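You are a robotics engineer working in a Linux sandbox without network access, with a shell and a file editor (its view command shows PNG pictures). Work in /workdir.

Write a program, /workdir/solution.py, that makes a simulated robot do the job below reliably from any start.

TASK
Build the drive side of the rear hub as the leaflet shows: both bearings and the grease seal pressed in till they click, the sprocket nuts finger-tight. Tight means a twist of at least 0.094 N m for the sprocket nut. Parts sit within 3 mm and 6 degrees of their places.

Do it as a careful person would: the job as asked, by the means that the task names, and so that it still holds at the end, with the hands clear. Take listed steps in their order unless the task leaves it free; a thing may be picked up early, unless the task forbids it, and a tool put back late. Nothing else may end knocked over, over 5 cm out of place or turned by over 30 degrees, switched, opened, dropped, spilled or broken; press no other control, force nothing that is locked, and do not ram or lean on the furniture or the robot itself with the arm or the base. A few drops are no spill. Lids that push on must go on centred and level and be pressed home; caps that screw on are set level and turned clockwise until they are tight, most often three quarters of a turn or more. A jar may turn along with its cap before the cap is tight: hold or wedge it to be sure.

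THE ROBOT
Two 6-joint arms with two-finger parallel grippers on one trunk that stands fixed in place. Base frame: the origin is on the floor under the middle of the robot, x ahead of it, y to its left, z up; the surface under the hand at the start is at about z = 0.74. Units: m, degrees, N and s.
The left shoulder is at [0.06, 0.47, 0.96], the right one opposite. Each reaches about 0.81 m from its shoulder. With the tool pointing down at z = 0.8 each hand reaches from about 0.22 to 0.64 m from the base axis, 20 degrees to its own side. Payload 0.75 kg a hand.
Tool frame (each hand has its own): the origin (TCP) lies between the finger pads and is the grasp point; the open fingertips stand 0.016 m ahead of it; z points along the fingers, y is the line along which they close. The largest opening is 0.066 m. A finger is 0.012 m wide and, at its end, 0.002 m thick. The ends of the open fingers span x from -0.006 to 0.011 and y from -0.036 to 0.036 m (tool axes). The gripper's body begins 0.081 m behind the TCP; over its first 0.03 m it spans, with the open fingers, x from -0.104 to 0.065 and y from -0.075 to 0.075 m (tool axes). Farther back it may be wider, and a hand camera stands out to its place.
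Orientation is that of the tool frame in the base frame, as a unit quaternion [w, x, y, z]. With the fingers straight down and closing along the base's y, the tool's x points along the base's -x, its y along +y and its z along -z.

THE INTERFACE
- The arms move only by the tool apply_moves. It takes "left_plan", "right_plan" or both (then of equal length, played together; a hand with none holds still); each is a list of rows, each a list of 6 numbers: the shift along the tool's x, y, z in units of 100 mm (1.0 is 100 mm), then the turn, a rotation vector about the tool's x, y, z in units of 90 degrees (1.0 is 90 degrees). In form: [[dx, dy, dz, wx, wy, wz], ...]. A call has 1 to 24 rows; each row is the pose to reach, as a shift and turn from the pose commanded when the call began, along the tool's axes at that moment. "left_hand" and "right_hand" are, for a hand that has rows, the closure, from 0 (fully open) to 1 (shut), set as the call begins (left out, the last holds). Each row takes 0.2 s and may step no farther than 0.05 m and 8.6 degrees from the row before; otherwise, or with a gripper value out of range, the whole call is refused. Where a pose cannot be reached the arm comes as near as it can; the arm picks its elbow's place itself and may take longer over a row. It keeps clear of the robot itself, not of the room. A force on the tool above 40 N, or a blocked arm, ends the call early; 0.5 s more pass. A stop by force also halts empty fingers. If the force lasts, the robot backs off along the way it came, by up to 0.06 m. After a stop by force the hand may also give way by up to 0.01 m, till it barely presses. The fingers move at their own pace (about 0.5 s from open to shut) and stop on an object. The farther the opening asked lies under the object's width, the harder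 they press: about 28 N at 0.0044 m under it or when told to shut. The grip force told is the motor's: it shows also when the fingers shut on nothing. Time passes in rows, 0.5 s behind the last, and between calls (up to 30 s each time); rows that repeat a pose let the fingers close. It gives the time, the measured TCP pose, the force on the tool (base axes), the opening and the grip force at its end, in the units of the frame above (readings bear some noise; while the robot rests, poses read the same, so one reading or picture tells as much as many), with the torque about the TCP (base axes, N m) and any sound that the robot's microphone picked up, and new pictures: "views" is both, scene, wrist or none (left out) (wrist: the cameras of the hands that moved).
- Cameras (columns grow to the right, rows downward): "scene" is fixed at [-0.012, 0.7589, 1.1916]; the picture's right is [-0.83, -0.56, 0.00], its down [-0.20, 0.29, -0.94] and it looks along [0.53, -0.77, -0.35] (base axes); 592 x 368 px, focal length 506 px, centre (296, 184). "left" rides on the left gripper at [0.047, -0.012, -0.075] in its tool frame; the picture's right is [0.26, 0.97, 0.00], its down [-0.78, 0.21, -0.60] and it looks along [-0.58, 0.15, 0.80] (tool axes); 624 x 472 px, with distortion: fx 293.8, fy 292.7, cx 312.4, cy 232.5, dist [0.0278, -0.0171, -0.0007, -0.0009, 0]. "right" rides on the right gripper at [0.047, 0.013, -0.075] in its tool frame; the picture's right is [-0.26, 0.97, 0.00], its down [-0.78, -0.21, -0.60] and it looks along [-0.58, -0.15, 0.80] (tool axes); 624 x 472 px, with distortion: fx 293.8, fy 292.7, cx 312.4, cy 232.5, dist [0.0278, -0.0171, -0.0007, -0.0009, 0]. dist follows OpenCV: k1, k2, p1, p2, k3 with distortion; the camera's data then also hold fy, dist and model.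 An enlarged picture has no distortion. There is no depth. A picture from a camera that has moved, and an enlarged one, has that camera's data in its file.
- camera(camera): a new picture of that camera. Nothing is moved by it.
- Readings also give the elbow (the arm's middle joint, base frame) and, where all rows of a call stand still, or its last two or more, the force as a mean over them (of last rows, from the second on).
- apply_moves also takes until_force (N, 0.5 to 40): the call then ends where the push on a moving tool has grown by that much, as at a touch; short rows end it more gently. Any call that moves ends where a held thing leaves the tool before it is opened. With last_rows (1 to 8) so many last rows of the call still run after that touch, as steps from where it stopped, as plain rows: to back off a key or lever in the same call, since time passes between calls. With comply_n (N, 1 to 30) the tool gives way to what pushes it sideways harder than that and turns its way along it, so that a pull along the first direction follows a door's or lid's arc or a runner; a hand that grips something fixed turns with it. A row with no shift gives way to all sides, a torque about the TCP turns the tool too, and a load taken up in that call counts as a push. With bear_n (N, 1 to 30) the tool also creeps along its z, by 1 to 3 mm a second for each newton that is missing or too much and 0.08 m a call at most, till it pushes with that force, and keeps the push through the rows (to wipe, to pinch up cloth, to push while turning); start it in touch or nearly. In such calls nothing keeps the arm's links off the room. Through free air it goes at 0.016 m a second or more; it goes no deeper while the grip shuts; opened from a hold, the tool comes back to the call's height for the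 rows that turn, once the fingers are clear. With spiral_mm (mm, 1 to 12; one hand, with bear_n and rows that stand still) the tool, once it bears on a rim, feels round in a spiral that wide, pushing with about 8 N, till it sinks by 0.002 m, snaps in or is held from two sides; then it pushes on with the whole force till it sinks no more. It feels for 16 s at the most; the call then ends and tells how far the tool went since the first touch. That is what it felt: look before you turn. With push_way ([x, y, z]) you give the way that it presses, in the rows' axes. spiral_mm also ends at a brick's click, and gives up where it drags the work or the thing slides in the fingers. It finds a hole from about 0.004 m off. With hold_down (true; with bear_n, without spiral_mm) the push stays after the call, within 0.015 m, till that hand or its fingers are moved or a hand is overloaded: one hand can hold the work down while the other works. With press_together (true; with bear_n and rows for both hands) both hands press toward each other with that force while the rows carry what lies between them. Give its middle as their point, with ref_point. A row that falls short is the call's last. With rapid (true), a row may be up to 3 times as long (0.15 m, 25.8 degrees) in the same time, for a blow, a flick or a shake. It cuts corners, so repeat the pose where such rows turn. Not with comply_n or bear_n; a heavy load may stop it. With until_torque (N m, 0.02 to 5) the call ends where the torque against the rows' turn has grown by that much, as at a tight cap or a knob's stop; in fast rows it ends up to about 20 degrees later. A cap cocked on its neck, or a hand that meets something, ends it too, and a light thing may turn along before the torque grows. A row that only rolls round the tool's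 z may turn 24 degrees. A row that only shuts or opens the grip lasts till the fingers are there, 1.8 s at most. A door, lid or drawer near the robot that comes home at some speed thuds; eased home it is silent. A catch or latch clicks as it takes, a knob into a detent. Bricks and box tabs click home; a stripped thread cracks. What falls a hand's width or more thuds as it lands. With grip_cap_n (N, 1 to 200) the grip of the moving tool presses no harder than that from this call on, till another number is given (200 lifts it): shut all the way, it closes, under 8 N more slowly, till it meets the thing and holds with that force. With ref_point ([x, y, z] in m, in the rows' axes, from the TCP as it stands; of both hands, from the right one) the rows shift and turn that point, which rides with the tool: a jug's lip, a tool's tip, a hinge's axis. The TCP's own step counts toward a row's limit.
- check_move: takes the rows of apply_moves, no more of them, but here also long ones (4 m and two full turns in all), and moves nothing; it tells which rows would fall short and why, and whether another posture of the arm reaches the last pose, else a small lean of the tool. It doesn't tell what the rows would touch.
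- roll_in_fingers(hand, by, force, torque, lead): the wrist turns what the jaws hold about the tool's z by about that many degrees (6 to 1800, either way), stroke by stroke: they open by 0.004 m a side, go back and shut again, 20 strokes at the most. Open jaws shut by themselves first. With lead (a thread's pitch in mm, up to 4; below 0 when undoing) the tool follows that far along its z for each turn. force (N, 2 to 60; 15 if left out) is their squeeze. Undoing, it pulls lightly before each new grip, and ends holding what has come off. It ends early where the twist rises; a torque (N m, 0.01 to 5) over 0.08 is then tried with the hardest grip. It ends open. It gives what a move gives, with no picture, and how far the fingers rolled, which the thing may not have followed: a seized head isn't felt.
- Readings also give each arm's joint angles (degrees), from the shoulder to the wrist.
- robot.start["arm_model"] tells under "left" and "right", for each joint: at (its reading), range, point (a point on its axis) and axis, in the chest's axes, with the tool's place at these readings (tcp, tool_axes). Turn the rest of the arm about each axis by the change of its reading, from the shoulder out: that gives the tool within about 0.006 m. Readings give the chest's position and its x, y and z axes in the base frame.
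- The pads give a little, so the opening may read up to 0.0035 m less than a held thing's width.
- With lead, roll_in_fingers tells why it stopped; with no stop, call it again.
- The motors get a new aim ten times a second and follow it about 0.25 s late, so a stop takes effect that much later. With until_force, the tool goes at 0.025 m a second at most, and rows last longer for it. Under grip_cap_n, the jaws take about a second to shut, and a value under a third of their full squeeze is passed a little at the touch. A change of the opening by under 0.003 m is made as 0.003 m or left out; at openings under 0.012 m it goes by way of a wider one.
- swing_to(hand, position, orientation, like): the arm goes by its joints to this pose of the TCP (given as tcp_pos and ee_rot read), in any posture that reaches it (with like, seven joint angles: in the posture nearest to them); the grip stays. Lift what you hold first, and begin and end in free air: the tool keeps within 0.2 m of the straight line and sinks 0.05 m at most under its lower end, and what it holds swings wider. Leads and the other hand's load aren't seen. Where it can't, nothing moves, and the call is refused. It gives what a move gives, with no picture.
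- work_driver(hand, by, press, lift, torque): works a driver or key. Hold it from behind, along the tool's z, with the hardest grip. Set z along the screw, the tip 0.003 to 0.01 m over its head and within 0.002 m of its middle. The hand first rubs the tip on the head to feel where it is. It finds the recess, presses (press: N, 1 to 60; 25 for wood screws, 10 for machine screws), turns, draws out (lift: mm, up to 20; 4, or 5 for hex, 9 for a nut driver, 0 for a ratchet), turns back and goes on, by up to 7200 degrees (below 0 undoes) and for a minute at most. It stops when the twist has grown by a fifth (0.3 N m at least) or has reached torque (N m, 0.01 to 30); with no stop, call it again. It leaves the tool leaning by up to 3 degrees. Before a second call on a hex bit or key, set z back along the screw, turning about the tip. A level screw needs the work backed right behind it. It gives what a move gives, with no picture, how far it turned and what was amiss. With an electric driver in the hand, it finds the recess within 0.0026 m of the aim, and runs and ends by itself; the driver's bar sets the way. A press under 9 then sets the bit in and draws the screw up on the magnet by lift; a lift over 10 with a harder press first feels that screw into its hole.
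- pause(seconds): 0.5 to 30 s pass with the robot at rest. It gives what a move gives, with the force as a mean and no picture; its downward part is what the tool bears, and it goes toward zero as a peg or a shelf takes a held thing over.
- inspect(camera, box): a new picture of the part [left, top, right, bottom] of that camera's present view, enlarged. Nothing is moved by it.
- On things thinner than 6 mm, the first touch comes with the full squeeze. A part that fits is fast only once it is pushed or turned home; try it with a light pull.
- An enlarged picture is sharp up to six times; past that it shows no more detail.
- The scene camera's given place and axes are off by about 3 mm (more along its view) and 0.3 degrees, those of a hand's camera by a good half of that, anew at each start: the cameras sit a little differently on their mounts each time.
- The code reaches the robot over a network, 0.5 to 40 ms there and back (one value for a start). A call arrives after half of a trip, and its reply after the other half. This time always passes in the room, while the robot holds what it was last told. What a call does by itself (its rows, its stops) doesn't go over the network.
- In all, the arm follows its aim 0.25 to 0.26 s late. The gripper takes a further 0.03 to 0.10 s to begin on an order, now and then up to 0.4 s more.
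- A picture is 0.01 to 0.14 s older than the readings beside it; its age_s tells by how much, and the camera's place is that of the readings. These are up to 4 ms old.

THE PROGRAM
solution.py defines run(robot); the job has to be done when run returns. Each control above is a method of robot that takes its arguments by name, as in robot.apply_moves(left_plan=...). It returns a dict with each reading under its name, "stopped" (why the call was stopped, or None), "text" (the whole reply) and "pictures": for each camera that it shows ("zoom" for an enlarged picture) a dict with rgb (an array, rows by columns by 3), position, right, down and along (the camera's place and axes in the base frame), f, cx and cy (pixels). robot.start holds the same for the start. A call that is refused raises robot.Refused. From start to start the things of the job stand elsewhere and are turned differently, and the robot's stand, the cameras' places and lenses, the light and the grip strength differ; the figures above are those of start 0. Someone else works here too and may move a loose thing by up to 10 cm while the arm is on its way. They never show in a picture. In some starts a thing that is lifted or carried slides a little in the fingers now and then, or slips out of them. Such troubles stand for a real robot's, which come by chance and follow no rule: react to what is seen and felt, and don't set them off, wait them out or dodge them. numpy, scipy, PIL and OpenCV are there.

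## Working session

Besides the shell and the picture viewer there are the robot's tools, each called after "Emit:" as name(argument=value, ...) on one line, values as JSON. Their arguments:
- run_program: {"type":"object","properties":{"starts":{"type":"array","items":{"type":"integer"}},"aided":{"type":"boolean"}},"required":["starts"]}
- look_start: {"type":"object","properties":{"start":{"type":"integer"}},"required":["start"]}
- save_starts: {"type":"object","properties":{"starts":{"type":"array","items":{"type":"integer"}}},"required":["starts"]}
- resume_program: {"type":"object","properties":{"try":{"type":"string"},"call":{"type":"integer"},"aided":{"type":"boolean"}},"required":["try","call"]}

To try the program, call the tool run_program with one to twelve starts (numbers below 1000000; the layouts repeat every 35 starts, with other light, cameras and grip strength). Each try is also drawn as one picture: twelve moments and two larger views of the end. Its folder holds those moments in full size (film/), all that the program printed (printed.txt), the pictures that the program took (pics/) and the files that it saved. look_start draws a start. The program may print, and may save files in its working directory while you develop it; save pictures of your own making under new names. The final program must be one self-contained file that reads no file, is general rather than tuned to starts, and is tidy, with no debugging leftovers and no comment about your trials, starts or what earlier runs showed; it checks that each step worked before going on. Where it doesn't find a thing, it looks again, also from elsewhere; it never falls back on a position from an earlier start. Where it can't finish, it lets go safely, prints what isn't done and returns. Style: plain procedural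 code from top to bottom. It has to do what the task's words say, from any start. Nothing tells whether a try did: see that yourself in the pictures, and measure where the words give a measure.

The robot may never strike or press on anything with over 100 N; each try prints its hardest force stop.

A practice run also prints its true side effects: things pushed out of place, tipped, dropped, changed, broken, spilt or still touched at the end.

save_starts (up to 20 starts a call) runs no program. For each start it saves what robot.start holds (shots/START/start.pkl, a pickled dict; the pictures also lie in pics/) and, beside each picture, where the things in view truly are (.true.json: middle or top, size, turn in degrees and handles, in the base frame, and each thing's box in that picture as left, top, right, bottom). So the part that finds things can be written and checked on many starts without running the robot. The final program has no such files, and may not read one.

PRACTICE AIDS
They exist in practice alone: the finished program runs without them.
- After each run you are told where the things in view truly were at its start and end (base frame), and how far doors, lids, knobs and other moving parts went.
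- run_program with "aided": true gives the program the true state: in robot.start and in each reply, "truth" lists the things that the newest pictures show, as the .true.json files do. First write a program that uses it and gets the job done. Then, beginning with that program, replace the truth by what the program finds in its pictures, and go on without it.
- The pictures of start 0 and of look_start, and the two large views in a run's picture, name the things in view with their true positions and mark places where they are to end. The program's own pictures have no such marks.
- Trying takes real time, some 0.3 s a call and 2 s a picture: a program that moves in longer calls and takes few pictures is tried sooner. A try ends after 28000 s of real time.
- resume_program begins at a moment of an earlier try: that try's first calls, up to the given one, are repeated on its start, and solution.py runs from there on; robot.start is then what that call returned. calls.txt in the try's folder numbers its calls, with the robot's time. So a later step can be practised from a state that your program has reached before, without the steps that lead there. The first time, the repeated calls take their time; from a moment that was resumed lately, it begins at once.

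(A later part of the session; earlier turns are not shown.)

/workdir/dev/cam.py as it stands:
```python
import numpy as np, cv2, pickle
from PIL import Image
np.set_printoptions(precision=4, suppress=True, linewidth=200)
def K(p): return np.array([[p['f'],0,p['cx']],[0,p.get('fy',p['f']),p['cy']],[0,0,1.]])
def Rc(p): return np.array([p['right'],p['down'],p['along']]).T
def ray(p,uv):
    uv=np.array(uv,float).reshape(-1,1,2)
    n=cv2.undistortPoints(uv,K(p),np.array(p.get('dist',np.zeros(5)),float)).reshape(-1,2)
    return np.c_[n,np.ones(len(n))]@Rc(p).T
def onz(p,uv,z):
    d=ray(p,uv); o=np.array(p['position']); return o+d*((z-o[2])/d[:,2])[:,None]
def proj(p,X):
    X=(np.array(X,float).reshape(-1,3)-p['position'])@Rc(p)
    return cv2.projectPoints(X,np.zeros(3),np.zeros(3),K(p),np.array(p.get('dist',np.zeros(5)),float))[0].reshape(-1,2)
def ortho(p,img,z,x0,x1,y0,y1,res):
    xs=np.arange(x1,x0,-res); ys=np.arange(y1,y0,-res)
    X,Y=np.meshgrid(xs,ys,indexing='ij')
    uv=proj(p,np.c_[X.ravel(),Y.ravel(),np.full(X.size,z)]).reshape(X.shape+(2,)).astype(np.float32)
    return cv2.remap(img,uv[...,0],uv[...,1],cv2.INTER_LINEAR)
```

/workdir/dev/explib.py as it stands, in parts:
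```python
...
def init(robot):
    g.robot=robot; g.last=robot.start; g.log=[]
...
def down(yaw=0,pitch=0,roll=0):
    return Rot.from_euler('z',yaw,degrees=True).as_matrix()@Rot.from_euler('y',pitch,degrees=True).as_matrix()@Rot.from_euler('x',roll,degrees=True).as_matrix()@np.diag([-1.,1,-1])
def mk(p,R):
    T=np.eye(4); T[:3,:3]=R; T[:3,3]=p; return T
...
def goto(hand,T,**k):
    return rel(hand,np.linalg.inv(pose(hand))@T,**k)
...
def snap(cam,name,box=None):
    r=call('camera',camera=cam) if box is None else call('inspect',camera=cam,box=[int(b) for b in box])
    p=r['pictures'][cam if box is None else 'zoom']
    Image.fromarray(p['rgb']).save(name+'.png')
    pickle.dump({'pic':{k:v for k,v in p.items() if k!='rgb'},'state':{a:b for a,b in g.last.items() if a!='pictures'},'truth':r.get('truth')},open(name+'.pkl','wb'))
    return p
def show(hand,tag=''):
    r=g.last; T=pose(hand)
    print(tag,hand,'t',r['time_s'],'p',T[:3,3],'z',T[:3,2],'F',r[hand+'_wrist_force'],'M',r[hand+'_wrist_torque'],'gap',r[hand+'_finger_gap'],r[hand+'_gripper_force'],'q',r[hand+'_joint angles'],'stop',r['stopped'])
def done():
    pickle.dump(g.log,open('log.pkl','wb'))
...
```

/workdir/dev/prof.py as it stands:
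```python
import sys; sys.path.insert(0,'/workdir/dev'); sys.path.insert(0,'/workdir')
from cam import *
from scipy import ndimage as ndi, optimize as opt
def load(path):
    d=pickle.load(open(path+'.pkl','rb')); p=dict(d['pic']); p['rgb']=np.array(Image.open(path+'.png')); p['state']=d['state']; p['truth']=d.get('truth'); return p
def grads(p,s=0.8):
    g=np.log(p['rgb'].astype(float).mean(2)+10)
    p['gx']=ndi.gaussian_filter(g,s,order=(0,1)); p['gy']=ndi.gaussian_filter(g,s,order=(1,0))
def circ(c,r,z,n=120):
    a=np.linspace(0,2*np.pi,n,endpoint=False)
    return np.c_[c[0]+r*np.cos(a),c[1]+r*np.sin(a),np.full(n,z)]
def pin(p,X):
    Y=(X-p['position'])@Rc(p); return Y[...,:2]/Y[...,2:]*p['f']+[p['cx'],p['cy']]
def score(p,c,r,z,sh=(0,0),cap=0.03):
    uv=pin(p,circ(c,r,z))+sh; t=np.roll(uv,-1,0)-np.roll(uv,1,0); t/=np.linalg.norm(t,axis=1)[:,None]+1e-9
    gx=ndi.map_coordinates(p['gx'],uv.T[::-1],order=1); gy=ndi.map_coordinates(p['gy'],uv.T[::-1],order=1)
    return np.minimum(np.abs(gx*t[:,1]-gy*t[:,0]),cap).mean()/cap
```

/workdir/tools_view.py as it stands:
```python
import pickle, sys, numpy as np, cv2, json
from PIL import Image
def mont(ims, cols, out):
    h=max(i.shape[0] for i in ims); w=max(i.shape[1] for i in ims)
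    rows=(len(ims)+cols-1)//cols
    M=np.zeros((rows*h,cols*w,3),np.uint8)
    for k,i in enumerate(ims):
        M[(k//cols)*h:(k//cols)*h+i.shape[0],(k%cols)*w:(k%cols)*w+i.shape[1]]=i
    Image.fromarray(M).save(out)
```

Emit:
run_program(starts=[0])

```text
start 0: the program ran to its end; ended at 16 s after 25 calls; force stops 0; side effects: none; picture: runs/007_start0/film.png
truly, at the start (base frame, m): distance tube middle [0.63, 0.356, 0.772], turned -63.0 degrees; sealing ring middle [0.6, 0.3, 0.765], turned -90.0 degrees; cush rubber middle [0.46, 0.147, 0.759], turned 121.0 degrees; cush rubber middle [0.473, 0.337, 0.759], turned -98.0 degrees; cush rubber middle [0.503, 0.24, 0.759], turned 101.0 degrees; cush rubber middle [0.393, 0.245, 0.759], turned 92.0 degrees; flanged sleeve middle [0.356, 0.146, 0.756], turned -144.0 degrees; sprocket carrier middle [0.575, -0.185, 0.769], turned -90.0 degrees; axle collar middle [0.346, 0.085, 0.759], turned 138.0 degrees; rear sprocket middle [0.423, -0.27, 0.762], turned -90.0 degrees; hub bearing middle [0.643, 0.251, 0.755], turned 49.0 degrees; carrier bearing middle [0.657, -0.305, 0.753], turned -119.0 degrees; grease seal middle [0.517, -0.301, 0.753], turned 2.0 degrees; sprocket nut middle [0.404, 0.067, 0.754], turned -90.0 degrees; sprocket nut middle [0.351, -0.093, 0.754], turned -132.0 degrees; sprocket nut middle [0.561, 0.16, 0.754], turned -86.0 degrees
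truly, at the end (base frame, m): distance tube middle [0.63, 0.356, 0.772], turned -63.0 degrees; sealing ring middle [0.6, 0.3, 0.765], turned -90.0 degrees; cush rubber middle [0.46, 0.147, 0.759], turned 121.0 degrees; cush rubber middle [0.473, 0.337, 0.759], turned -98.0 degrees; cush rubber middle [0.503, 0.24, 0.759], turned 101.0 degrees; cush rubber middle [0.393, 0.245, 0.759], turned 92.0 degrees; flanged sleeve middle [0.356, 0.146, 0.756], turned -144.0 degrees; sprocket carrier middle [0.575, -0.185, 0.769], turned -90.0 degrees; axle collar middle [0.346, 0.085, 0.759], turned 138.0 degrees; rear sprocket middle [0.423, -0.27, 0.762], turned -90.0 degrees; hub bearing middle [0.643, 0.251, 0.755], turned 49.0 degrees; carrier bearing middle [0.657, -0.305, 0.753], turned -119.0 degrees; grease seal middle [0.517, -0.301, 0.753], turned 2.0 degrees; sprocket nut middle [0.404, 0.067, 0.754], turned -90.0 degrees; sprocket nut middle [0.351, -0.093, 0.754], turned -132.0 degrees; sprocket nut middle [0.561, 0.16, 0.754], turned -86.0 degrees
-51.84206837264484 25.89663889877377
```

```bash
cd /workdir; python3 - <<'EOF'
from tools_view import *
L=lambda n: np.array(Image.open(f'runs/007_start0/{n}.png'))
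gm=lambda a:(255*(a/255.)**0.55).astype(np.uint8)
mont([gm(L(n)) for n in ['gx0','gx1','gy1','gx0z','gx1z','gy1z','gd0','gd0z','gy0z']],3,'pics/m.png')
EOF
```

```text
(no output)
```

View /workdir/pics/m.png

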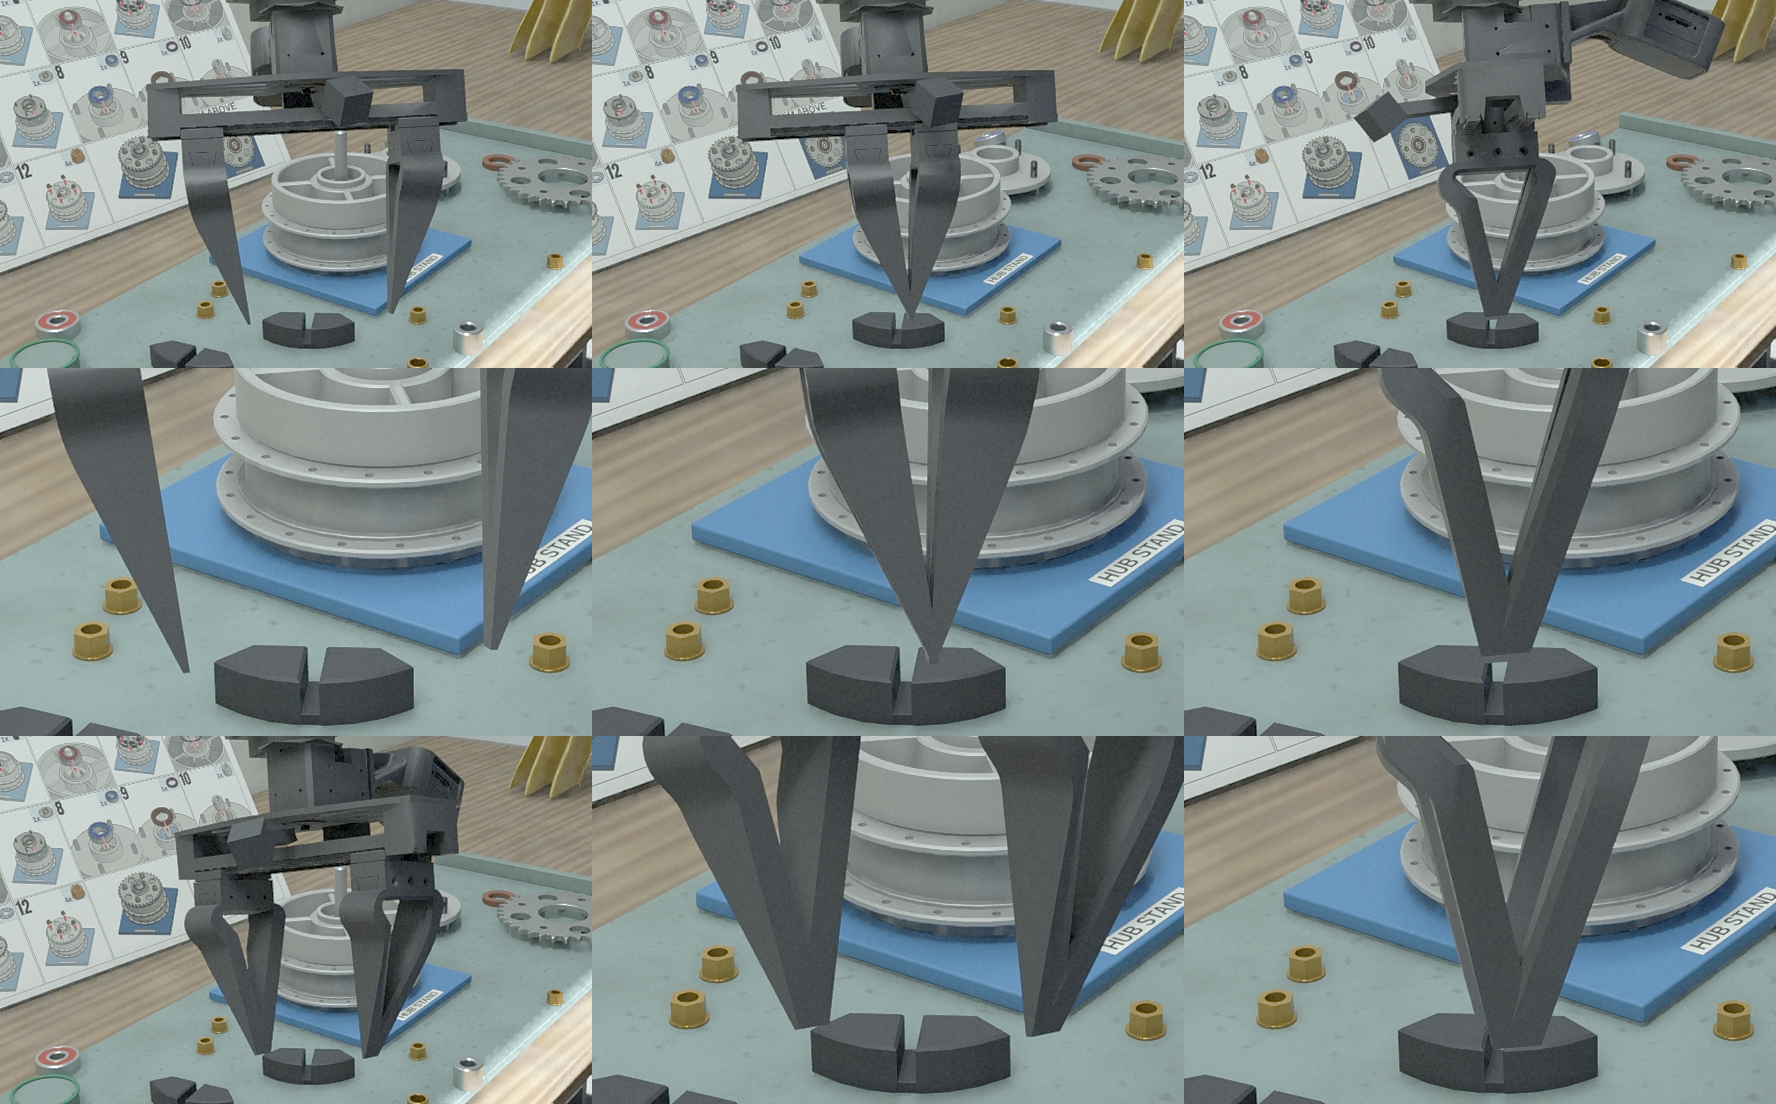

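```bash
cd /workdir
cat > solution.py <<'EOF'
import sys; sys.path.insert(0,'/workdir/dev')
from explib import *
from cam import *
def run(robot):
    init(robot)
    rng=np.random.default_rng(1)
    ring=[t for t in robot.start['truth'] if t['name']=='sealing ring'][0]['centre']
    hub=np.array([ring[0]-0.0675,ring[1]-0.3,0.83])
    pickle.dump({k:v for k,v in robot.start.items() if k!='pictures'},open('start.pkl','wb'))
    goto('left',mk([0.2,0.35,1.15],down(0)))
    goto('right',mk([0.2,-0.35,1.15],down(0)))
    for hand,sy in (('left',0.47),('right',-0.47)):
        S=np.array([0.06,sy,0.96]); az0=np.degrees(np.arctan2(hub[1]-sy,hub[0]-0.06))
        n=0
        while n<22:
            R=down(az0+rng.uniform(-50,50),-rng.uniform(0,50))@Rot.from_euler('z',rng.uniform(-70,70),degrees=True).as_matrix()
            p=hub-R[:,2]*rng.uniform(0.09,0.2)+R[:,0]*rng.uniform(-0.01,0.03)
            if np.linalg.norm(p-0.2*R[:,2]-S)>0.595 or p[2]<0.92: continue
            goto(hand,mk(p,R),hold=2); snap(hand,f'{hand}{n:02d}'); n+=1
        goto(hand,mk([0.2,sy*0.75,1.15],down(0)))
    done()
EOF
```

```text
(no output)
```

Emit:
run_program(starts=[16,14], aided=true)

```text
start 16: the program ran to its end; ended at 126 s after 92 calls; force stops 0; side effects: none; picture: runs/008_start16/film.png
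truly, at the start (base frame, m): distance tube middle [0.56, 0.135, 0.772], turned -90.0 degrees; sealing ring middle [0.55, 0.3, 0.765], turned -90.0 degrees; cush rubber middle [0.336, -0.005, 0.759], turned 5.0 degrees; cush rubber middle [0.317, 0.2, 0.759], turned 33.0 degrees; cush rubber middle [0.42, 0.303, 0.759], turned -100.0 degrees; cush rubber middle [0.385, 0.353, 0.759], turned -88.0 degrees; flanged sleeve middle [0.337, -0.085, 0.756], turned 80.0 degrees; sprocket carrier middle [0.525, -0.185, 0.769], turned -90.0 degrees; axle collar middle [0.485, 0.365, 0.759], turned -144.0 degrees; rear sprocket middle [0.373, -0.27, 0.762], turned -90.0 degrees; hub bearing middle [0.453, 0.126, 0.755], turned -73.0 degrees; carrier bearing middle [0.598, -0.316, 0.755], turned -46.0 degrees; grease seal middle [0.309, -0.33, 0.753], turned 29.0 degrees; sprocket nut middle [0.327, 0.139, 0.754], turned 99.0 degrees; sprocket nut middle [0.502, 0.108, 0.754], turned 142.0 degrees; sprocket nut middle [0.413, -0.119, 0.754], turned -111.0 degrees
truly, at the end (base frame, m): distance tube middle [0.56, 0.135, 0.772], turned -90.0 degrees; sealing ring middle [0.55, 0.3, 0.765], turned -90.0 degrees; cush rubber middle [0.336, -0.005, 0.759], turned 5.0 degrees; cush rubber middle [0.317, 0.2, 0.759], turned 33.0 degrees; cush rubber middle [0.42, 0.303, 0.759], turned -100.0 degrees; cush rubber middle [0.385, 0.353, 0.759], turned -88.0 degrees; flanged sleeve middle [0.337, -0.085, 0.756], turned 80.0 degrees; sprocket carrier middle [0.525, -0.185, 0.769], turned -90.0 degrees; axle collar middle [0.485, 0.365, 0.759], turned -144.0 degrees; rear sprocket middle [0.373, -0.27, 0.762], turned -90.0 degrees; hub bearing middle [0.453, 0.126, 0.755], turned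 -73.0 degrees; carrier bearing middle [0.598, -0.316, 0.755], turned -46.0 degrees; grease seal middle [0.309, -0.33, 0.753], turned 29.0 degrees; sprocket nut middle [0.327, 0.139, 0.754], turned 99.0 degrees; sprocket nut middle [0.281, -0.103, 0.745], turned 10.0 degrees; sprocket nut middle [0.502, 0.108, 0.754], turned 142.0 degrees

start 14: the program ran to its end; ended at 124 s after 92 calls; force stops 0; side effects: none; picture: runs/008_start14/film.png
truly, at the start (base frame, m): distance tube middle [0.616, 0.168, 0.772], turned 54.0 degrees; sealing ring middle [0.6, 0.35, 0.765], turned -90.0 degrees; cush rubber middle [0.495, 0.2, 0.759], turned -90.0 degrees; cush rubber middle [0.495, 0.262, 0.759], turned -90.0 degrees; cush rubber middle [0.464, 0.373, 0.759], turned 28.0 degrees; cush rubber middle [0.343, 0.209, 0.759], turned -174.0 degrees; flanged sleeve middle [0.441, -0.084, 0.756], turned 49.0 degrees; sprocket carrier middle [0.575, -0.135, 0.769], turned -90.0 degrees; axle collar middle [0.426, 0.227, 0.759], turned 39.0 degrees; rear sprocket middle [0.423, -0.22, 0.762], turned -90.0 degrees; hub bearing middle [0.609, 0.297, 0.755], turned -118.0 degrees; carrier bearing middle [0.489, -0.382, 0.746], turned -47.0 degrees; grease seal middle [0.53, -0.237, 0.753], turned -91.0 degrees; sprocket nut middle [0.348, -0.075, 0.754], turned 63.0 degrees; sprocket nut middle [0.393, 0.175, 0.754], turned 89.0 degrees; sprocket nut middle [0.35, 0.124, 0.754], turned -116.0 degrees
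truly, at the end (base frame, m): distance tube middle [0.616, 0.168, 0.772], turned 54.0 degrees; sealing ring middle [0.6, 0.35, 0.765], turned -90.0 degrees; cush rubber middle [0.495, 0.2, 0.759], turned -90.0 degrees; cush rubber middle [0.495, 0.262, 0.759], turned -90.0 degrees; cush rubber middle [0.464, 0.373, 0.759], turned 28.0 degrees; cush rubber middle [0.343, 0.209, 0.759], turned -174.0 degrees; sprocket carrier middle [0.575, -0.135, 0.769], turned -90.0 degrees; axle collar middle [0.426, 0.227, 0.759], turned 39.0 degrees; rear sprocket middle [0.423, -0.22, 0.762], turned -90.0 degrees; hub bearing middle [0.609, 0.297, 0.755], turned -118.0 degrees; carrier bearing middle [0.489, -0.382, 0.746], turned -47.0 degrees; grease seal middle [0.53, -0.237, 0.753], turned -91.0 degrees; sprocket nut middle [0.348, -0.075, 0.754], turned 63.0 degrees; sprocket nut middle [0.393, 0.175, 0.754], turned 89.0 degrees; sprocket nut middle [0.561, 0.171, 0.754], turned -85.0 degrees; bearing driver middle [0.39, 0.35, 0.78], turned -90.0 degrees
```

```bash
cd /workdir; python3 - <<'EOF'
from tools_view import *
L=lambda s,n: np.array(Image.open(f'runs/008_start{s}/{n}.png'))
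mont([L(16,n) for n in ['left00','left03','right05']]+[L(14,n) for n in ['left01','left07','right02']],3,'pics/m.png')
EOF
```

```text
(no output)
```

View /workdir/pics/m.png

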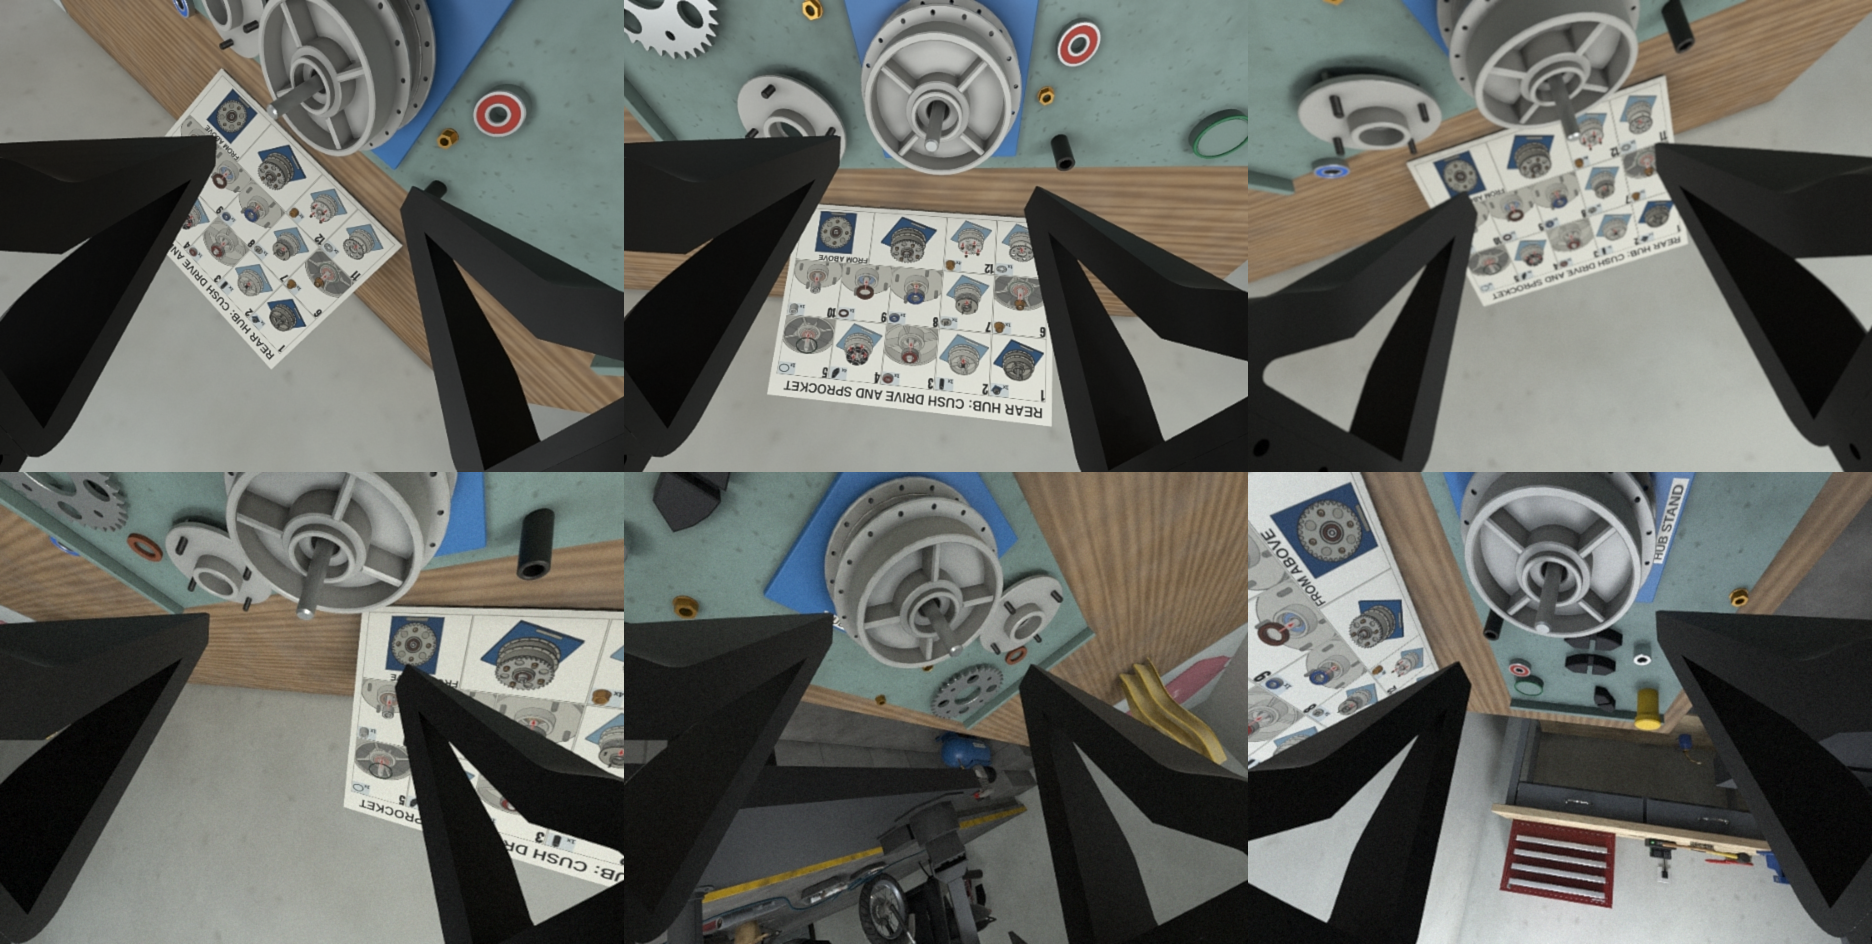

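```bash
mkdir -p /workdir/src; cd /workdir
cat > src/10_geometry.py <<'EOF'
import itertools
import math
from types import SimpleNamespace

import cv2
import numpy as np
from scipy.spatial.transform import Rotation

MM = 0.001
DEG = math.pi / 180
UP = np.array([0.0, 0.0, 1.0])


# ---------------------------------------------------------------- poses (4 x 4 matrices)

def unit(v):
    v = np.asarray(v, float)
    return v / (np.linalg.norm(v, axis=-1, keepdims=True) + 1e-12)


def turn(vector):
    return cv2.Rodrigues(np.array(vector, float))[0]


def turn_vector(rotation):
    return Rotation.from_matrix(rotation).as_rotvec()


def pose_of(position=(0, 0, 0), rotation=None):
    pose = np.eye(4)
    pose[:3, 3] = position
    if rotation is not None:
        pose[:3, :3] = rotation
    return pose


def inverse(pose):
    return pose_of(-pose[:3, :3].T @ pose[:3, 3], pose[:3, :3].T)


def carry(pose, points):
    return np.asarray(points) @ pose[:3, :3].T + pose[:3, 3]


def shifted(pose, shift):
    return pose_of(pose[:3, 3] + shift, pose[:3, :3])


def nudged(pose, step):
    """The pose shifted by step[:3] and turned about its own origin by step[3:], in outer axes."""
    return pose_of(pose[:3, 3] + step[:3], turn(step[3:]) @ pose[:3, :3])


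def step_between(start, end):
    return np.r_[end[:3, 3] - start[:3, 3], turn_vector(end[:3, :3] @ start[:3, :3].T)]


def turn_onto(a, b):
    """The smallest rotation that takes direction a to direction b."""
    axis = np.cross(a, b)
    if np.linalg.norm(axis) < 1e-9:
        axis = np.cross(a, [0.6, 0.8, 0.1])
    return turn(unit(axis) * angle_between(a, b))


def angle_between(a, b):
    return math.atan2(np.linalg.norm(np.cross(a, b)), float(np.dot(a, b)))


def wrapped(angle, period=2 * math.pi):
    return (angle + period / 2) % period - period / 2


def heading(angle):
    return np.array([math.cos(angle), math.sin(angle), 0.0])


def bearing_of(vector):
    return math.atan2(vector[1], vector[0])
EOF
cat > src/20_shapes.py <<'EOF'


# ---------------------------------------------------------------- solids, given in millimetres

def lathe(profile, x=0.0, y=0.0, paint="grey"):
    """A solid of revolution; the (radius, height) corners run counter-clockwise."""
    corners = np.array(profile, float) * MM
    ahead = np.roll(corners, -1, 0)
    normals = unit((ahead - corners)[:, ::-1] * [1, -1])
    centre = np.array([x, y, 0.0]) * MM
    points, tangents, outward = [], [], []
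    for (radius, height), normal in zip(corners, unit(normals + np.roll(normals, 1, 0))):
        if radius > 0:
            angles = np.linspace(0, 2 * math.pi, 48 if radius < 15 * MM else 96, endpoint=False)
            radial = np.c_[np.cos(angles), np.sin(angles), 0 * angles]
            points.append(centre + radius * radial + height * UP)
            tangents.append(np.cross(UP, radial))
            outward.append(normal[0] * radial + normal[1] * UP)
    return SimpleNamespace(round=True, corners=corners, ahead=ahead, normals=normals, centre=centre, paint=paint,
                           points=np.vstack(points), tangents=np.vstack(tangents), outward=np.vstack(outward))


def prism(outline, bottom, top, paint="grey", spacing=2.0):
    """An upright prism; the (x, y) corners run counter-clockwise."""
    corners = np.array(outline, float) * MM
    ahead = np.roll(corners, -1, 0)
    normals = unit((ahead - corners)[:, ::-1] * [1, -1])
    bottom, top = bottom * MM, top * MM
    lines = []
    for a, b, normal, before in zip(corners, ahead, normals, np.roll(normals, 1, 0)):
        lines.append((np.r_[a, top], np.r_[b, top], np.r_[normal, 1]))
        lines.append((np.r_[a, bottom], np.r_[b, bottom], np.r_[normal, 0.5]))
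        if normal @ before < 0.8:
            lines.append((np.r_[a, bottom], np.r_[a, top], np.r_[normal + before, 0]))
    points, tangents, outward = line_samples(lines, spacing * MM)
    return SimpleNamespace(round=False, corners=corners, ahead=ahead, normals=normals, bottom=bottom, top=top,
                           paint=paint, points=points, tangents=tangents, outward=outward)


def line_samples(lines, spacing):
    points, tangents, outward = [np.zeros((0, 3))], [np.zeros((0, 3))], [np.zeros((0, 3))]
    for a, b, normal in lines:
        count = max(1, round(float(np.linalg.norm(b - a)) / spacing))
        points.append(a + (np.arange(count)[:, None] + 0.5) / count * (b - a))
        tangents.append(np.tile(unit(b - a), (count, 1)))
        outward.append(np.tile(unit(normal), (count, 1)))
    return np.vstack(points), np.vstack(tangents), np.vstack(outward)


def ring_profile(inner, outer, bottom, top, inner_chamfer, outer_chamfer):
    a, b = inner_chamfer, outer_chamfer
    return [(inner + a, bottom), (outer - b, bottom), (outer, bottom + b), (outer, top - b), (outer - b, top),
            (inner + a, top), (inner, top - a), (inner, bottom + a)]


def rectangle(x0, x1, y0, y1, angle=0.0):
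    return np.array([(x0, y0), (x1, y0), (x1, y1), (x0, y1)]) @ turn(UP * angle)[:2, :2].T


def flank_lines(solid, eye):
    """Where the walls of a solid of revolution turn away from an eye."""
    eye = eye - solid.centre
    distance, towards = math.hypot(eye[0], eye[1]) + 1e-9, bearing_of(eye)
    lines = []
    for a, b, (n_r, n_z) in zip(solid.corners, solid.ahead, solid.normals):
        if abs(n_r) > 0.5 and a[0] > 0 and abs(b[1] - a[1]) > 2.5 * MM:
            cosine = (a[0] - n_z / n_r * (eye[1 + 1] - a[1])) / distance
            if n_r > 0 and abs(cosine) < 1:
                for side in (-1, 1):
                    radial = heading(towards + side * math.acos(cosine))
                    lines.append((solid.centre + a[0] * radial + a[1] * UP, solid.centre + b[0] * radial + b[1] * UP,
                                  n_r * radial + n_z * UP))
    return lines


def first_hit(solid, starts, ways):
    """For each ray start + t * way the least t > 0 at which it meets the solid's skin, or infinity."""
    a, b = solid.corners, solid.ahead
    z0, dz = starts[:, 2:], ways[:, 2:] + 1e-12
    with np.errstate(divide="ignore", invalid="ignore"):
        if solid.round:
            flat, way = starts[:, :2] - solid.centre[:2], ways[:, :2]
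            pp, pw, ww = ((u * v).sum(1, keepdims=True) for u, v in ((flat, flat), (flat, way), (way, way)))
            level = np.abs(b[:, 1] - a[:, 1]) < 1e-9
            t = (a[level, 1] - z0) / dz
            radius = np.sqrt(pp + 2 * pw * t + ww * t * t)
            hits = [np.where((radius - a[level, 0]) * (radius - b[level, 0]) <= 0, t, np.inf)]
            wall = ~level & (a[:, 0] + b[:, 0] > 0)
            a, b = a[wall], b[wall]
            slope = (b[:, 0] - a[:, 0]) / (b[:, 1] - a[:, 1])
            r0, dr = a[:, 0] + slope * (z0 - a[:, 1]), slope * dz
            qa, qb, qc = ww - dr * dr, pw - r0 * dr, pp - r0 * r0
            root = np.sqrt(qb * qb - qa * qc)
            for t in ((-qb - root) / qa, (-qb + root) / qa):
                height = z0 + t * dz
                hits.append(np.where((height - a[:, 1]) * (height - b[:, 1]) <= 0, t, np.inf))
        else:
            side = b - a
            dx, dy = a[:, 0] - starts[:, :1], a[:, 1] - starts[:, 1:2]
            cross = ways[:, :1] * side[:, 1] - ways[:, 1:2] * side[:, 0]
            t = (dx * side[:, 1] - dy * side[:, 0]) / cross
            along = (dx * ways[:, 1:2] - dy * ways[:, :1]) / cross
            crossing = (along >= 0) & (along < 1)
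            height = z0 + t * dz
            hits = [np.where(crossing & (height >= solid.bottom) & (height <= solid.top), t, np.inf)]
            for level in (solid.bottom, solid.top):
                cap = (level - z0) / dz
                hits.append(np.where((crossing & (t > cap)).sum(1, keepdims=True) % 2 == 1, cap, np.inf))
        hits = np.hstack(hits)
        return np.where(hits > 0, hits, np.inf).min(1)


def hidden_by(solids, points, eye):
    """Which points an eye cannot see for these solids (all in the solids' frame)."""
    hidden = np.zeros(len(points), bool)
    for solid in solids:
        rest = np.flatnonzero(~hidden)
        hidden[rest] = first_hit(solid, points[rest], eye - points[rest]) < 1
    return hidden
EOF
sed -i 's/eye\[1 + 1\]/eye[2]/' src/20_shapes.py
cat > src/40_vision.py <<'EOF'


# ---------------------------------------------------------------- pictures and the fitting of outlines

def view_of(picture):
    """A picture with its optics; `pose` is the camera's (x right, y down, z along) in the base frame."""
    axes = Rotation.from_matrix(np.array([picture["right"], picture["down"], picture["along"]]).T).as_matrix()
    rgb = np.asarray(picture["rgb"])
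    return SimpleNamespace(rgb=rgb, tone=np.sqrt(rgb.astype(np.float32) / 255 + 0.01), fields={}, blind=None,
                           pose=pose_of(picture["position"], axes), size=np.array(rgb.shape[1::-1]),
                           focal=np.array([picture["f"], picture.get("fy", picture["f"])], float),
                           centre=np.array([picture["cx"], picture["cy"]], float) - PIXEL_MIDDLE,
                           lens=np.array(picture.get("dist", np.zeros(5)), float))


PIXEL_MIDDLE = 0.5


def pixels_of(view, points):
    """Pixels of points in the base frame; those behind the camera land far outside of the picture."""
    local = (np.asarray(points) - view.pose[:3, 3]) @ view.pose[:3, :3]
    flat = np.clip(local[..., :2] / np.maximum(local[..., 2:], 1e-4), -50, 50)
    if view.lens.any():
        k1, k2, p1, p2 = view.lens[:4]
        x, y = flat[..., :1], flat[..., 1:]
        rr = np.minimum(x * x + y * y, 2.5)
        flat = flat * (1 + k1 * rr + k2 * rr * rr) + np.concatenate(
            [2 * p1 * x * y + p2 * (rr + 2 * x * x), p1 * (rr + 2 * y * y) + 2 * p2 * x * y], -1)
    return flat * view.focal + view.centre


def rays_of(view, pixels):
    flat = (np.asarray(pixels, float).reshape(-1, 2) - view.centre) / view.focal
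    if view.lens.any():
        flat = cv2.undistortPoints(flat[:, None], np.eye(3), view.lens)[:, 0]
    return unit(np.c_[flat, np.ones(len(flat))]) @ view.pose[:3, :3].T


def on_level(view, pixels, height):
    rays = rays_of(view, pixels)
    return view.pose[:3, 3] + rays * (height - view.pose[2, 3]) / np.minimum(rays[:, 2:], -1e-3)


def sample(image, pixels):
    pixels = np.asarray(pixels, np.float32)
    flat = pixels.reshape(-1, 2)
    padded = np.vstack([flat, np.zeros((-len(flat) % 512 + 512, 2), np.float32)]).reshape(-1, 512, 2)
    values = cv2.remap(image, padded, None, cv2.INTER_LINEAR, borderMode=cv2.BORDER_REPLICATE)
    return values.reshape((-1,) + image.shape[2:])[:len(flat)].reshape(pixels.shape[:-1] + image.shape[2:])


def in_sight(view, pixels):
    inside = np.all((pixels > 3) & (pixels < view.size - 4), -1)
    if view.blind is not None:
        at = np.clip(pixels, 0, view.size - 1).astype(int)
        inside &= view.blind[at[..., 1], at[..., 0]] == 0
    return inside


def edge_field(view, blur):
    """Per pixel the direction of the edge there as a doubled angle, of a length near 1 on clear edges."""
    if blur not in view.fields:
        smooth = cv2.GaussianBlur(view.tone, (0, 0), 0.8)
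        gx, gy = (cv2.Sobel(smooth, cv2.CV_32F, *order, scale=1 / 8) for order in ((1, 0), (0, 1)))
        power = (gx * gx + gy * gy).mean(2)
        floor = max(12 * float(np.quantile(power[::4, ::4], 0.3)), 0.006 ** 2)
        field = np.dstack([(gx * gx - gy * gy).mean(2), (2 * gx * gy).mean(2)]) / (power + floor)[..., None]
        view.fields[blur] = cv2.GaussianBlur(field, (0, 0), blur) if blur else field
    return view.fields[blur]


def outline(view, solids, pose, screens=(), most=700):
    """Points (in the body's frame) and directions of the edges of a body that a view should show."""
    eye = carry(inverse(pose), view.pose[:3, 3])
    flanks = line_samples([line for solid in solids if solid.round for line in flank_lines(solid, eye)], 0.8 * MM)
    points, tangents, outward = (np.vstack([getattr(solid, name) for solid in solids] + [extra])
                                 for name, extra in zip(("points", "tangents", "outward"), flanks))
    keep = np.flatnonzero(in_sight(view, pixels_of(view, carry(pose, points))))
    keep = keep[np.linspace(0, len(keep) - 1, min(len(keep), 3 * most)).astype(int)]
    probes = points + 0.15 * MM * outward
    keep = keep[~hidden_by(solids, probes[keep], eye)]
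    for others, their_pose in screens:
        relative = inverse(their_pose) @ pose
        keep = keep[~hidden_by(others, carry(relative, probes[keep]), carry(relative, eye))]
    return points[keep], tangents[keep]


def drawn(view, points, tangents, pose):
    """Pixels of outline points and the unit normals to the outline there."""
    pixels = pixels_of(view, carry(pose, points))
    along = unit(pixels_of(view, carry(pose, points + 0.05 * MM * tangents)) - pixels)
    return pixels, along[:, ::-1] * [1, -1]


def agreement(view, pixels, normals, blur=0):
    """Per outline point, how well the picture has an edge of that direction there (-1 to 1)."""
    doubled = np.stack([normals[..., 0] ** 2 - normals[..., 1] ** 2, 2 * normals[..., 0] * normals[..., 1]], -1)
    return (sample(edge_field(view, blur), pixels) * doubled).sum(-1) * in_sight(view, pixels)


def best_shift(view, pixels, normals, reach):
    """The shift in the picture, up to `reach` pixels, that lays an outline best on the edges."""
    every = max(1, len(pixels) // 250)
    pixels, normals = pixels[::every], normals[::every]
    stride = max(1.0, reach / 16)
    steps = np.arange(-reach, reach + 0.1, stride)
    shifts = np.stack(np.meshgrid(steps, steps), -1).reshape(-1, 2)
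    scores = agreement(view, pixels + shifts[:, None], normals, 1 if stride < 2 else 2).mean(1)
    return shifts[scores.argmax()]


def edges_across(view, pixels, normals, reach):
    """Offsets along each normal of the picture's edges within `reach` pixels, and their weights."""
    offsets = np.arange(-reach - 2, reach + 2.1, 0.5)
    line = pixels[:, None] + offsets[:, None] * normals[:, None]
    side = normals[:, None, ::-1] * [1, -1]
    tones = sum(sample(view.tone, line + k * side) for k in (-1, 0, 1)) / 3
    slope = np.linalg.norm(tones[:, 3:] - tones[:, :-3] + tones[:, 2:-1] - tones[:, 1:-2], axis=2)
    before, here, after = slope[:, :-2], slope[:, 1:-1], slope[:, 2:]
    where = offsets[2:-3] + 0.25 + 0.25 * (after - before) / np.maximum(2 * here - before - after, 1e-9)
    peak = (here > before) & (here >= after)
    where = np.where(peak, where, 0)
    clarity = agreement(view, pixels[:, None] + where[..., None] * normals[:, None], normals[:, None])
    return where, peak * np.clip(clarity, 0, 1) ** 2 * np.minimum(here / 0.12, 1) ** 0.5


def pixel_slopes(view, points, normals, origin):
    """How far outline points move along their normals per shift and turn (about origin) of the body."""
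    base = pixels_of(view, points)
    slopes = np.stack([((pixels_of(view, points + 1e-5 * axis) - base) * normals).sum(1) / 1e-5
                       for axis in np.eye(3)], 1)
    return np.c_[slopes, np.cross(points - origin, slopes)]


def firmness(shift, tilt, axes=None):
    """The information matrix of a pose known to these standard deviations (along the given axes)."""
    axes = np.eye(3) if axes is None else axes
    both = np.kron(np.eye(2), axes)
    return both @ np.diag(1 / np.r_[np.ones(3) * shift, np.ones(3) * tilt] ** 2) @ both.T


def fit(views, solids, pose, firm, screens=(), search=0, reaches=(7, 4, 3), expected=None):
    """Lay a body's outline on the edges of the views, held to the expected pose with the information `firm`.
    The result has the pose, the share of the outline that met an edge, its count and its information."""
    expected = pose if expected is None else expected
    result = SimpleNamespace(pose=pose, share=0.0, count=0, firm=np.zeros((6, 6)))
    if search:
        view = views[0]
        pixels, normals = drawn(view, *outline(view, solids, pose, screens), pose)
        if len(pixels) < 12:
            return result
        shift = best_shift(view, pixels, normals, search)
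        points = carry(pose, outline(view, solids, pose, screens)[0])
        slopes = pixel_slopes(view, points, normals, pose[:3, 3])
        pose = nudged(pose, np.linalg.solve(slopes.T @ slopes + 0.05 * firm, slopes.T @ (normals @ shift)))
    for reach in reaches:
        slopes, where, weight = [], [], []
        for view in views:
            points, tangents = outline(view, solids, pose, screens)
            if len(points):
                pixels, normals = drawn(view, points, tangents, pose)
                slopes.append(pixel_slopes(view, carry(pose, points), normals, pose[:3, 3]))
                for store, values in zip((where, weight), edges_across(view, pixels, normals, reach)):
                    store.append(values)
        if sum(map(len, slopes)) < 12:
            return result
        slopes, where, weight = np.vstack(slopes), np.vstack(where), np.vstack(weight)
        trust = min(1.0, 60 / len(slopes))
        step, pull = np.zeros(6), step_between(pose, expected)
        for width in np.geomspace(reach / 2.2, max(0.7, reach / 6), 8):
            miss = where - (slopes @ step)[:, None]
            vote = weight * np.exp(-0.5 * (miss / width) ** 2)
            vote /= vote.sum(1, keepdims=True) + 0.15
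            seen = slopes.T * vote.sum(1) @ slopes * trust / width ** 2
            step = np.linalg.solve(seen + firm, slopes.T @ (vote * where).sum(1) * trust / width ** 2 + firm @ pull)
        pose = nudged(pose, step)
        met = (weight * (np.abs(where - (slopes @ step)[:, None]) < 1.3)).max(1) > 0.1
        result = SimpleNamespace(pose=pose, share=float(met.mean()), count=len(met), firm=seen)
    return result
EOF
cat > dev/dv.py <<'EOF'
"""dev helpers: load the src modules into one namespace, draw overlays"""
import sys, glob, pickle, os, time, json
sys.path.insert(0,'/workdir'); sys.path.insert(0,'/workdir/dev')
from PIL import Image
from tools_view import mont
for _f in sorted(glob.glob('/workdir/src/*.py')):
    exec(compile(open(_f).read(),_f,'exec'),globals())
np.set_printoptions(precision=4, suppress=True, linewidth=200, legacy='1.25')
def loadv(path):
    d=pickle.load(open(path+'.pkl','rb')); p=dict(d['pic']); p['rgb']=np.array(Image.open(path+'.png').convert('RGB'))
    v=view_of(p); v.state=d['state']; v.truth=d.get('truth'); return v
def overlay(view,items,scale=1,crop=None,gamma=0.8):
    im=(255*(view.rgb/255.)**gamma).astype(np.uint8)
    o=np.zeros(2)
    if crop is not None:
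        x0,y0,x1,y1=[int(c) for c in crop]; im=cv2.getRectSubPix(im,(x1-x0,y1-y0),((x0+x1-1)/2,(y0+y1-1)/2)); o=np.array([x0,y0])
    im=cv2.resize(im,None,fx=scale,fy=scale,interpolation=cv2.INTER_CUBIC)
    cols=[(255,0,0),(0,255,0),(0,255,255),(255,0,255),(255,255,0)]
    for k,it in enumerate(items):
        pts,tan=outline(view,it[0],it[1],it[2] if len(it)>2 else (),most=3000)
        for u in pixels_of(view,carry(it[1],pts)):
            x,y=(u-o+0.5)*scale-0.5
            if 0<=x<im.shape[1]-1 and 0<=y<im.shape[0]-1: im[int(round(y)),int(round(x))]=cols[k%5]
    return im
def tcp_of(state,hand):
    q=state[hand+'_ee_rot']; return pose_of(state[hand+'_tcp_pos'],Rotation.from_quat([q[1],q[2],q[3],q[0]]).as_matrix())
EOF
cat > dev/hubmodel.py <<'EOF'
from dv import *
D0=dict(sp_top=128,sp_r=6,sp_c=1.3,b_top=85.7,b_in=18.7,b_out=23.3,c=0.8,seat=73.7,bore=10.5,st_z=80,st_r=28.8,floor=60,rim_in=59.3,rim_out=64.7,rim_top=83.5,
  f1_top=55.5,f1_bot=53,f_r=75,neck=62,f2_top=22,f2_bot=19,rib_w=2.5,rib_top=79,px0=-102.5,px1=87.5,py=88,p_top=8)
def hubm(d):
    d=SimpleNamespace(**d); c=d.c
    S=[lathe([(0,60),(d.sp_r,60),(d.sp_r,d.sp_top-d.sp_c),(d.sp_r-d.sp_c,d.sp_top),(0,d.sp_top)]),
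       lathe([(d.bore,d.f2_bot),(d.f_r,d.f2_bot),(d.f_r,d.f2_top),(d.neck,d.f2_top),(d.neck,d.f1_bot),(d.f_r,d.f1_bot),(d.f_r,d.f1_top),(d.rim_out,d.f1_top),(d.rim_out,d.rim_top-c),(d.rim_out-c,d.rim_top),
       (d.rim_in+c,d.rim_top),(d.rim_in,d.rim_top-c),(d.rim_in,d.floor),(d.st_r,d.floor),(d.st_r,d.st_z),(d.b_out,d.st_z),(d.b_out,d.b_top-c),(d.b_out-c,d.b_top),(d.b_in+c,d.b_top),(d.b_in,d.b_top-c),(d.b_in,d.seat),(d.bore,d.seat)])]
    S+=[prism(rectangle(28,60,-d.rib_w,d.rib_w,(45+90*k)*DEG),d.floor,d.rib_top,spacing=2.3) for k in range(4)]
    S+=[prism(rectangle(d.px0,d.px1,-d.py,d.py),0,d.p_top,spacing=4.1)]
    return S
EOF
python3 - <<'EOF'
import sys; sys.path.insert(0,'dev')
from hubmodel import *
S=hubm(D0); ims=[]
for s,n,h in [(0,'hub1',(0.5325,0)),(0,'hublow1',(0.5325,0)),(5,'hub1',(0.5825,0)),(2,'hublow1',(0.5325,0.1))]:
    v=loadv(f'runs/005_start{s}/{n}'); t=time.time()
    r=fit([v],S,pose_of([*h,0.749]),firmness(5*MM,0.3*DEG),search=25); print(r.pose[:3,3],r.share,r.count,time.time()-t)
    ims.append(overlay(v,[(S,r.pose)],1.5))
mont(ims,2,'pics/m.png')
EOF
```

```text
[0.5289 0.0015 0.7448] 0.7533129459734964 981 0.0945444107055664
[0.5292 0.001  0.7445] 0.7134020618556701 970 0.08185553550720215
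[ 0.5815 -0.0068  0.7533] 0.8114689709347996 1273 0.08061504364013672
[0.5315 0.1012 0.749 ] 0.7875734676742233 1191 0.08502793312072754
```

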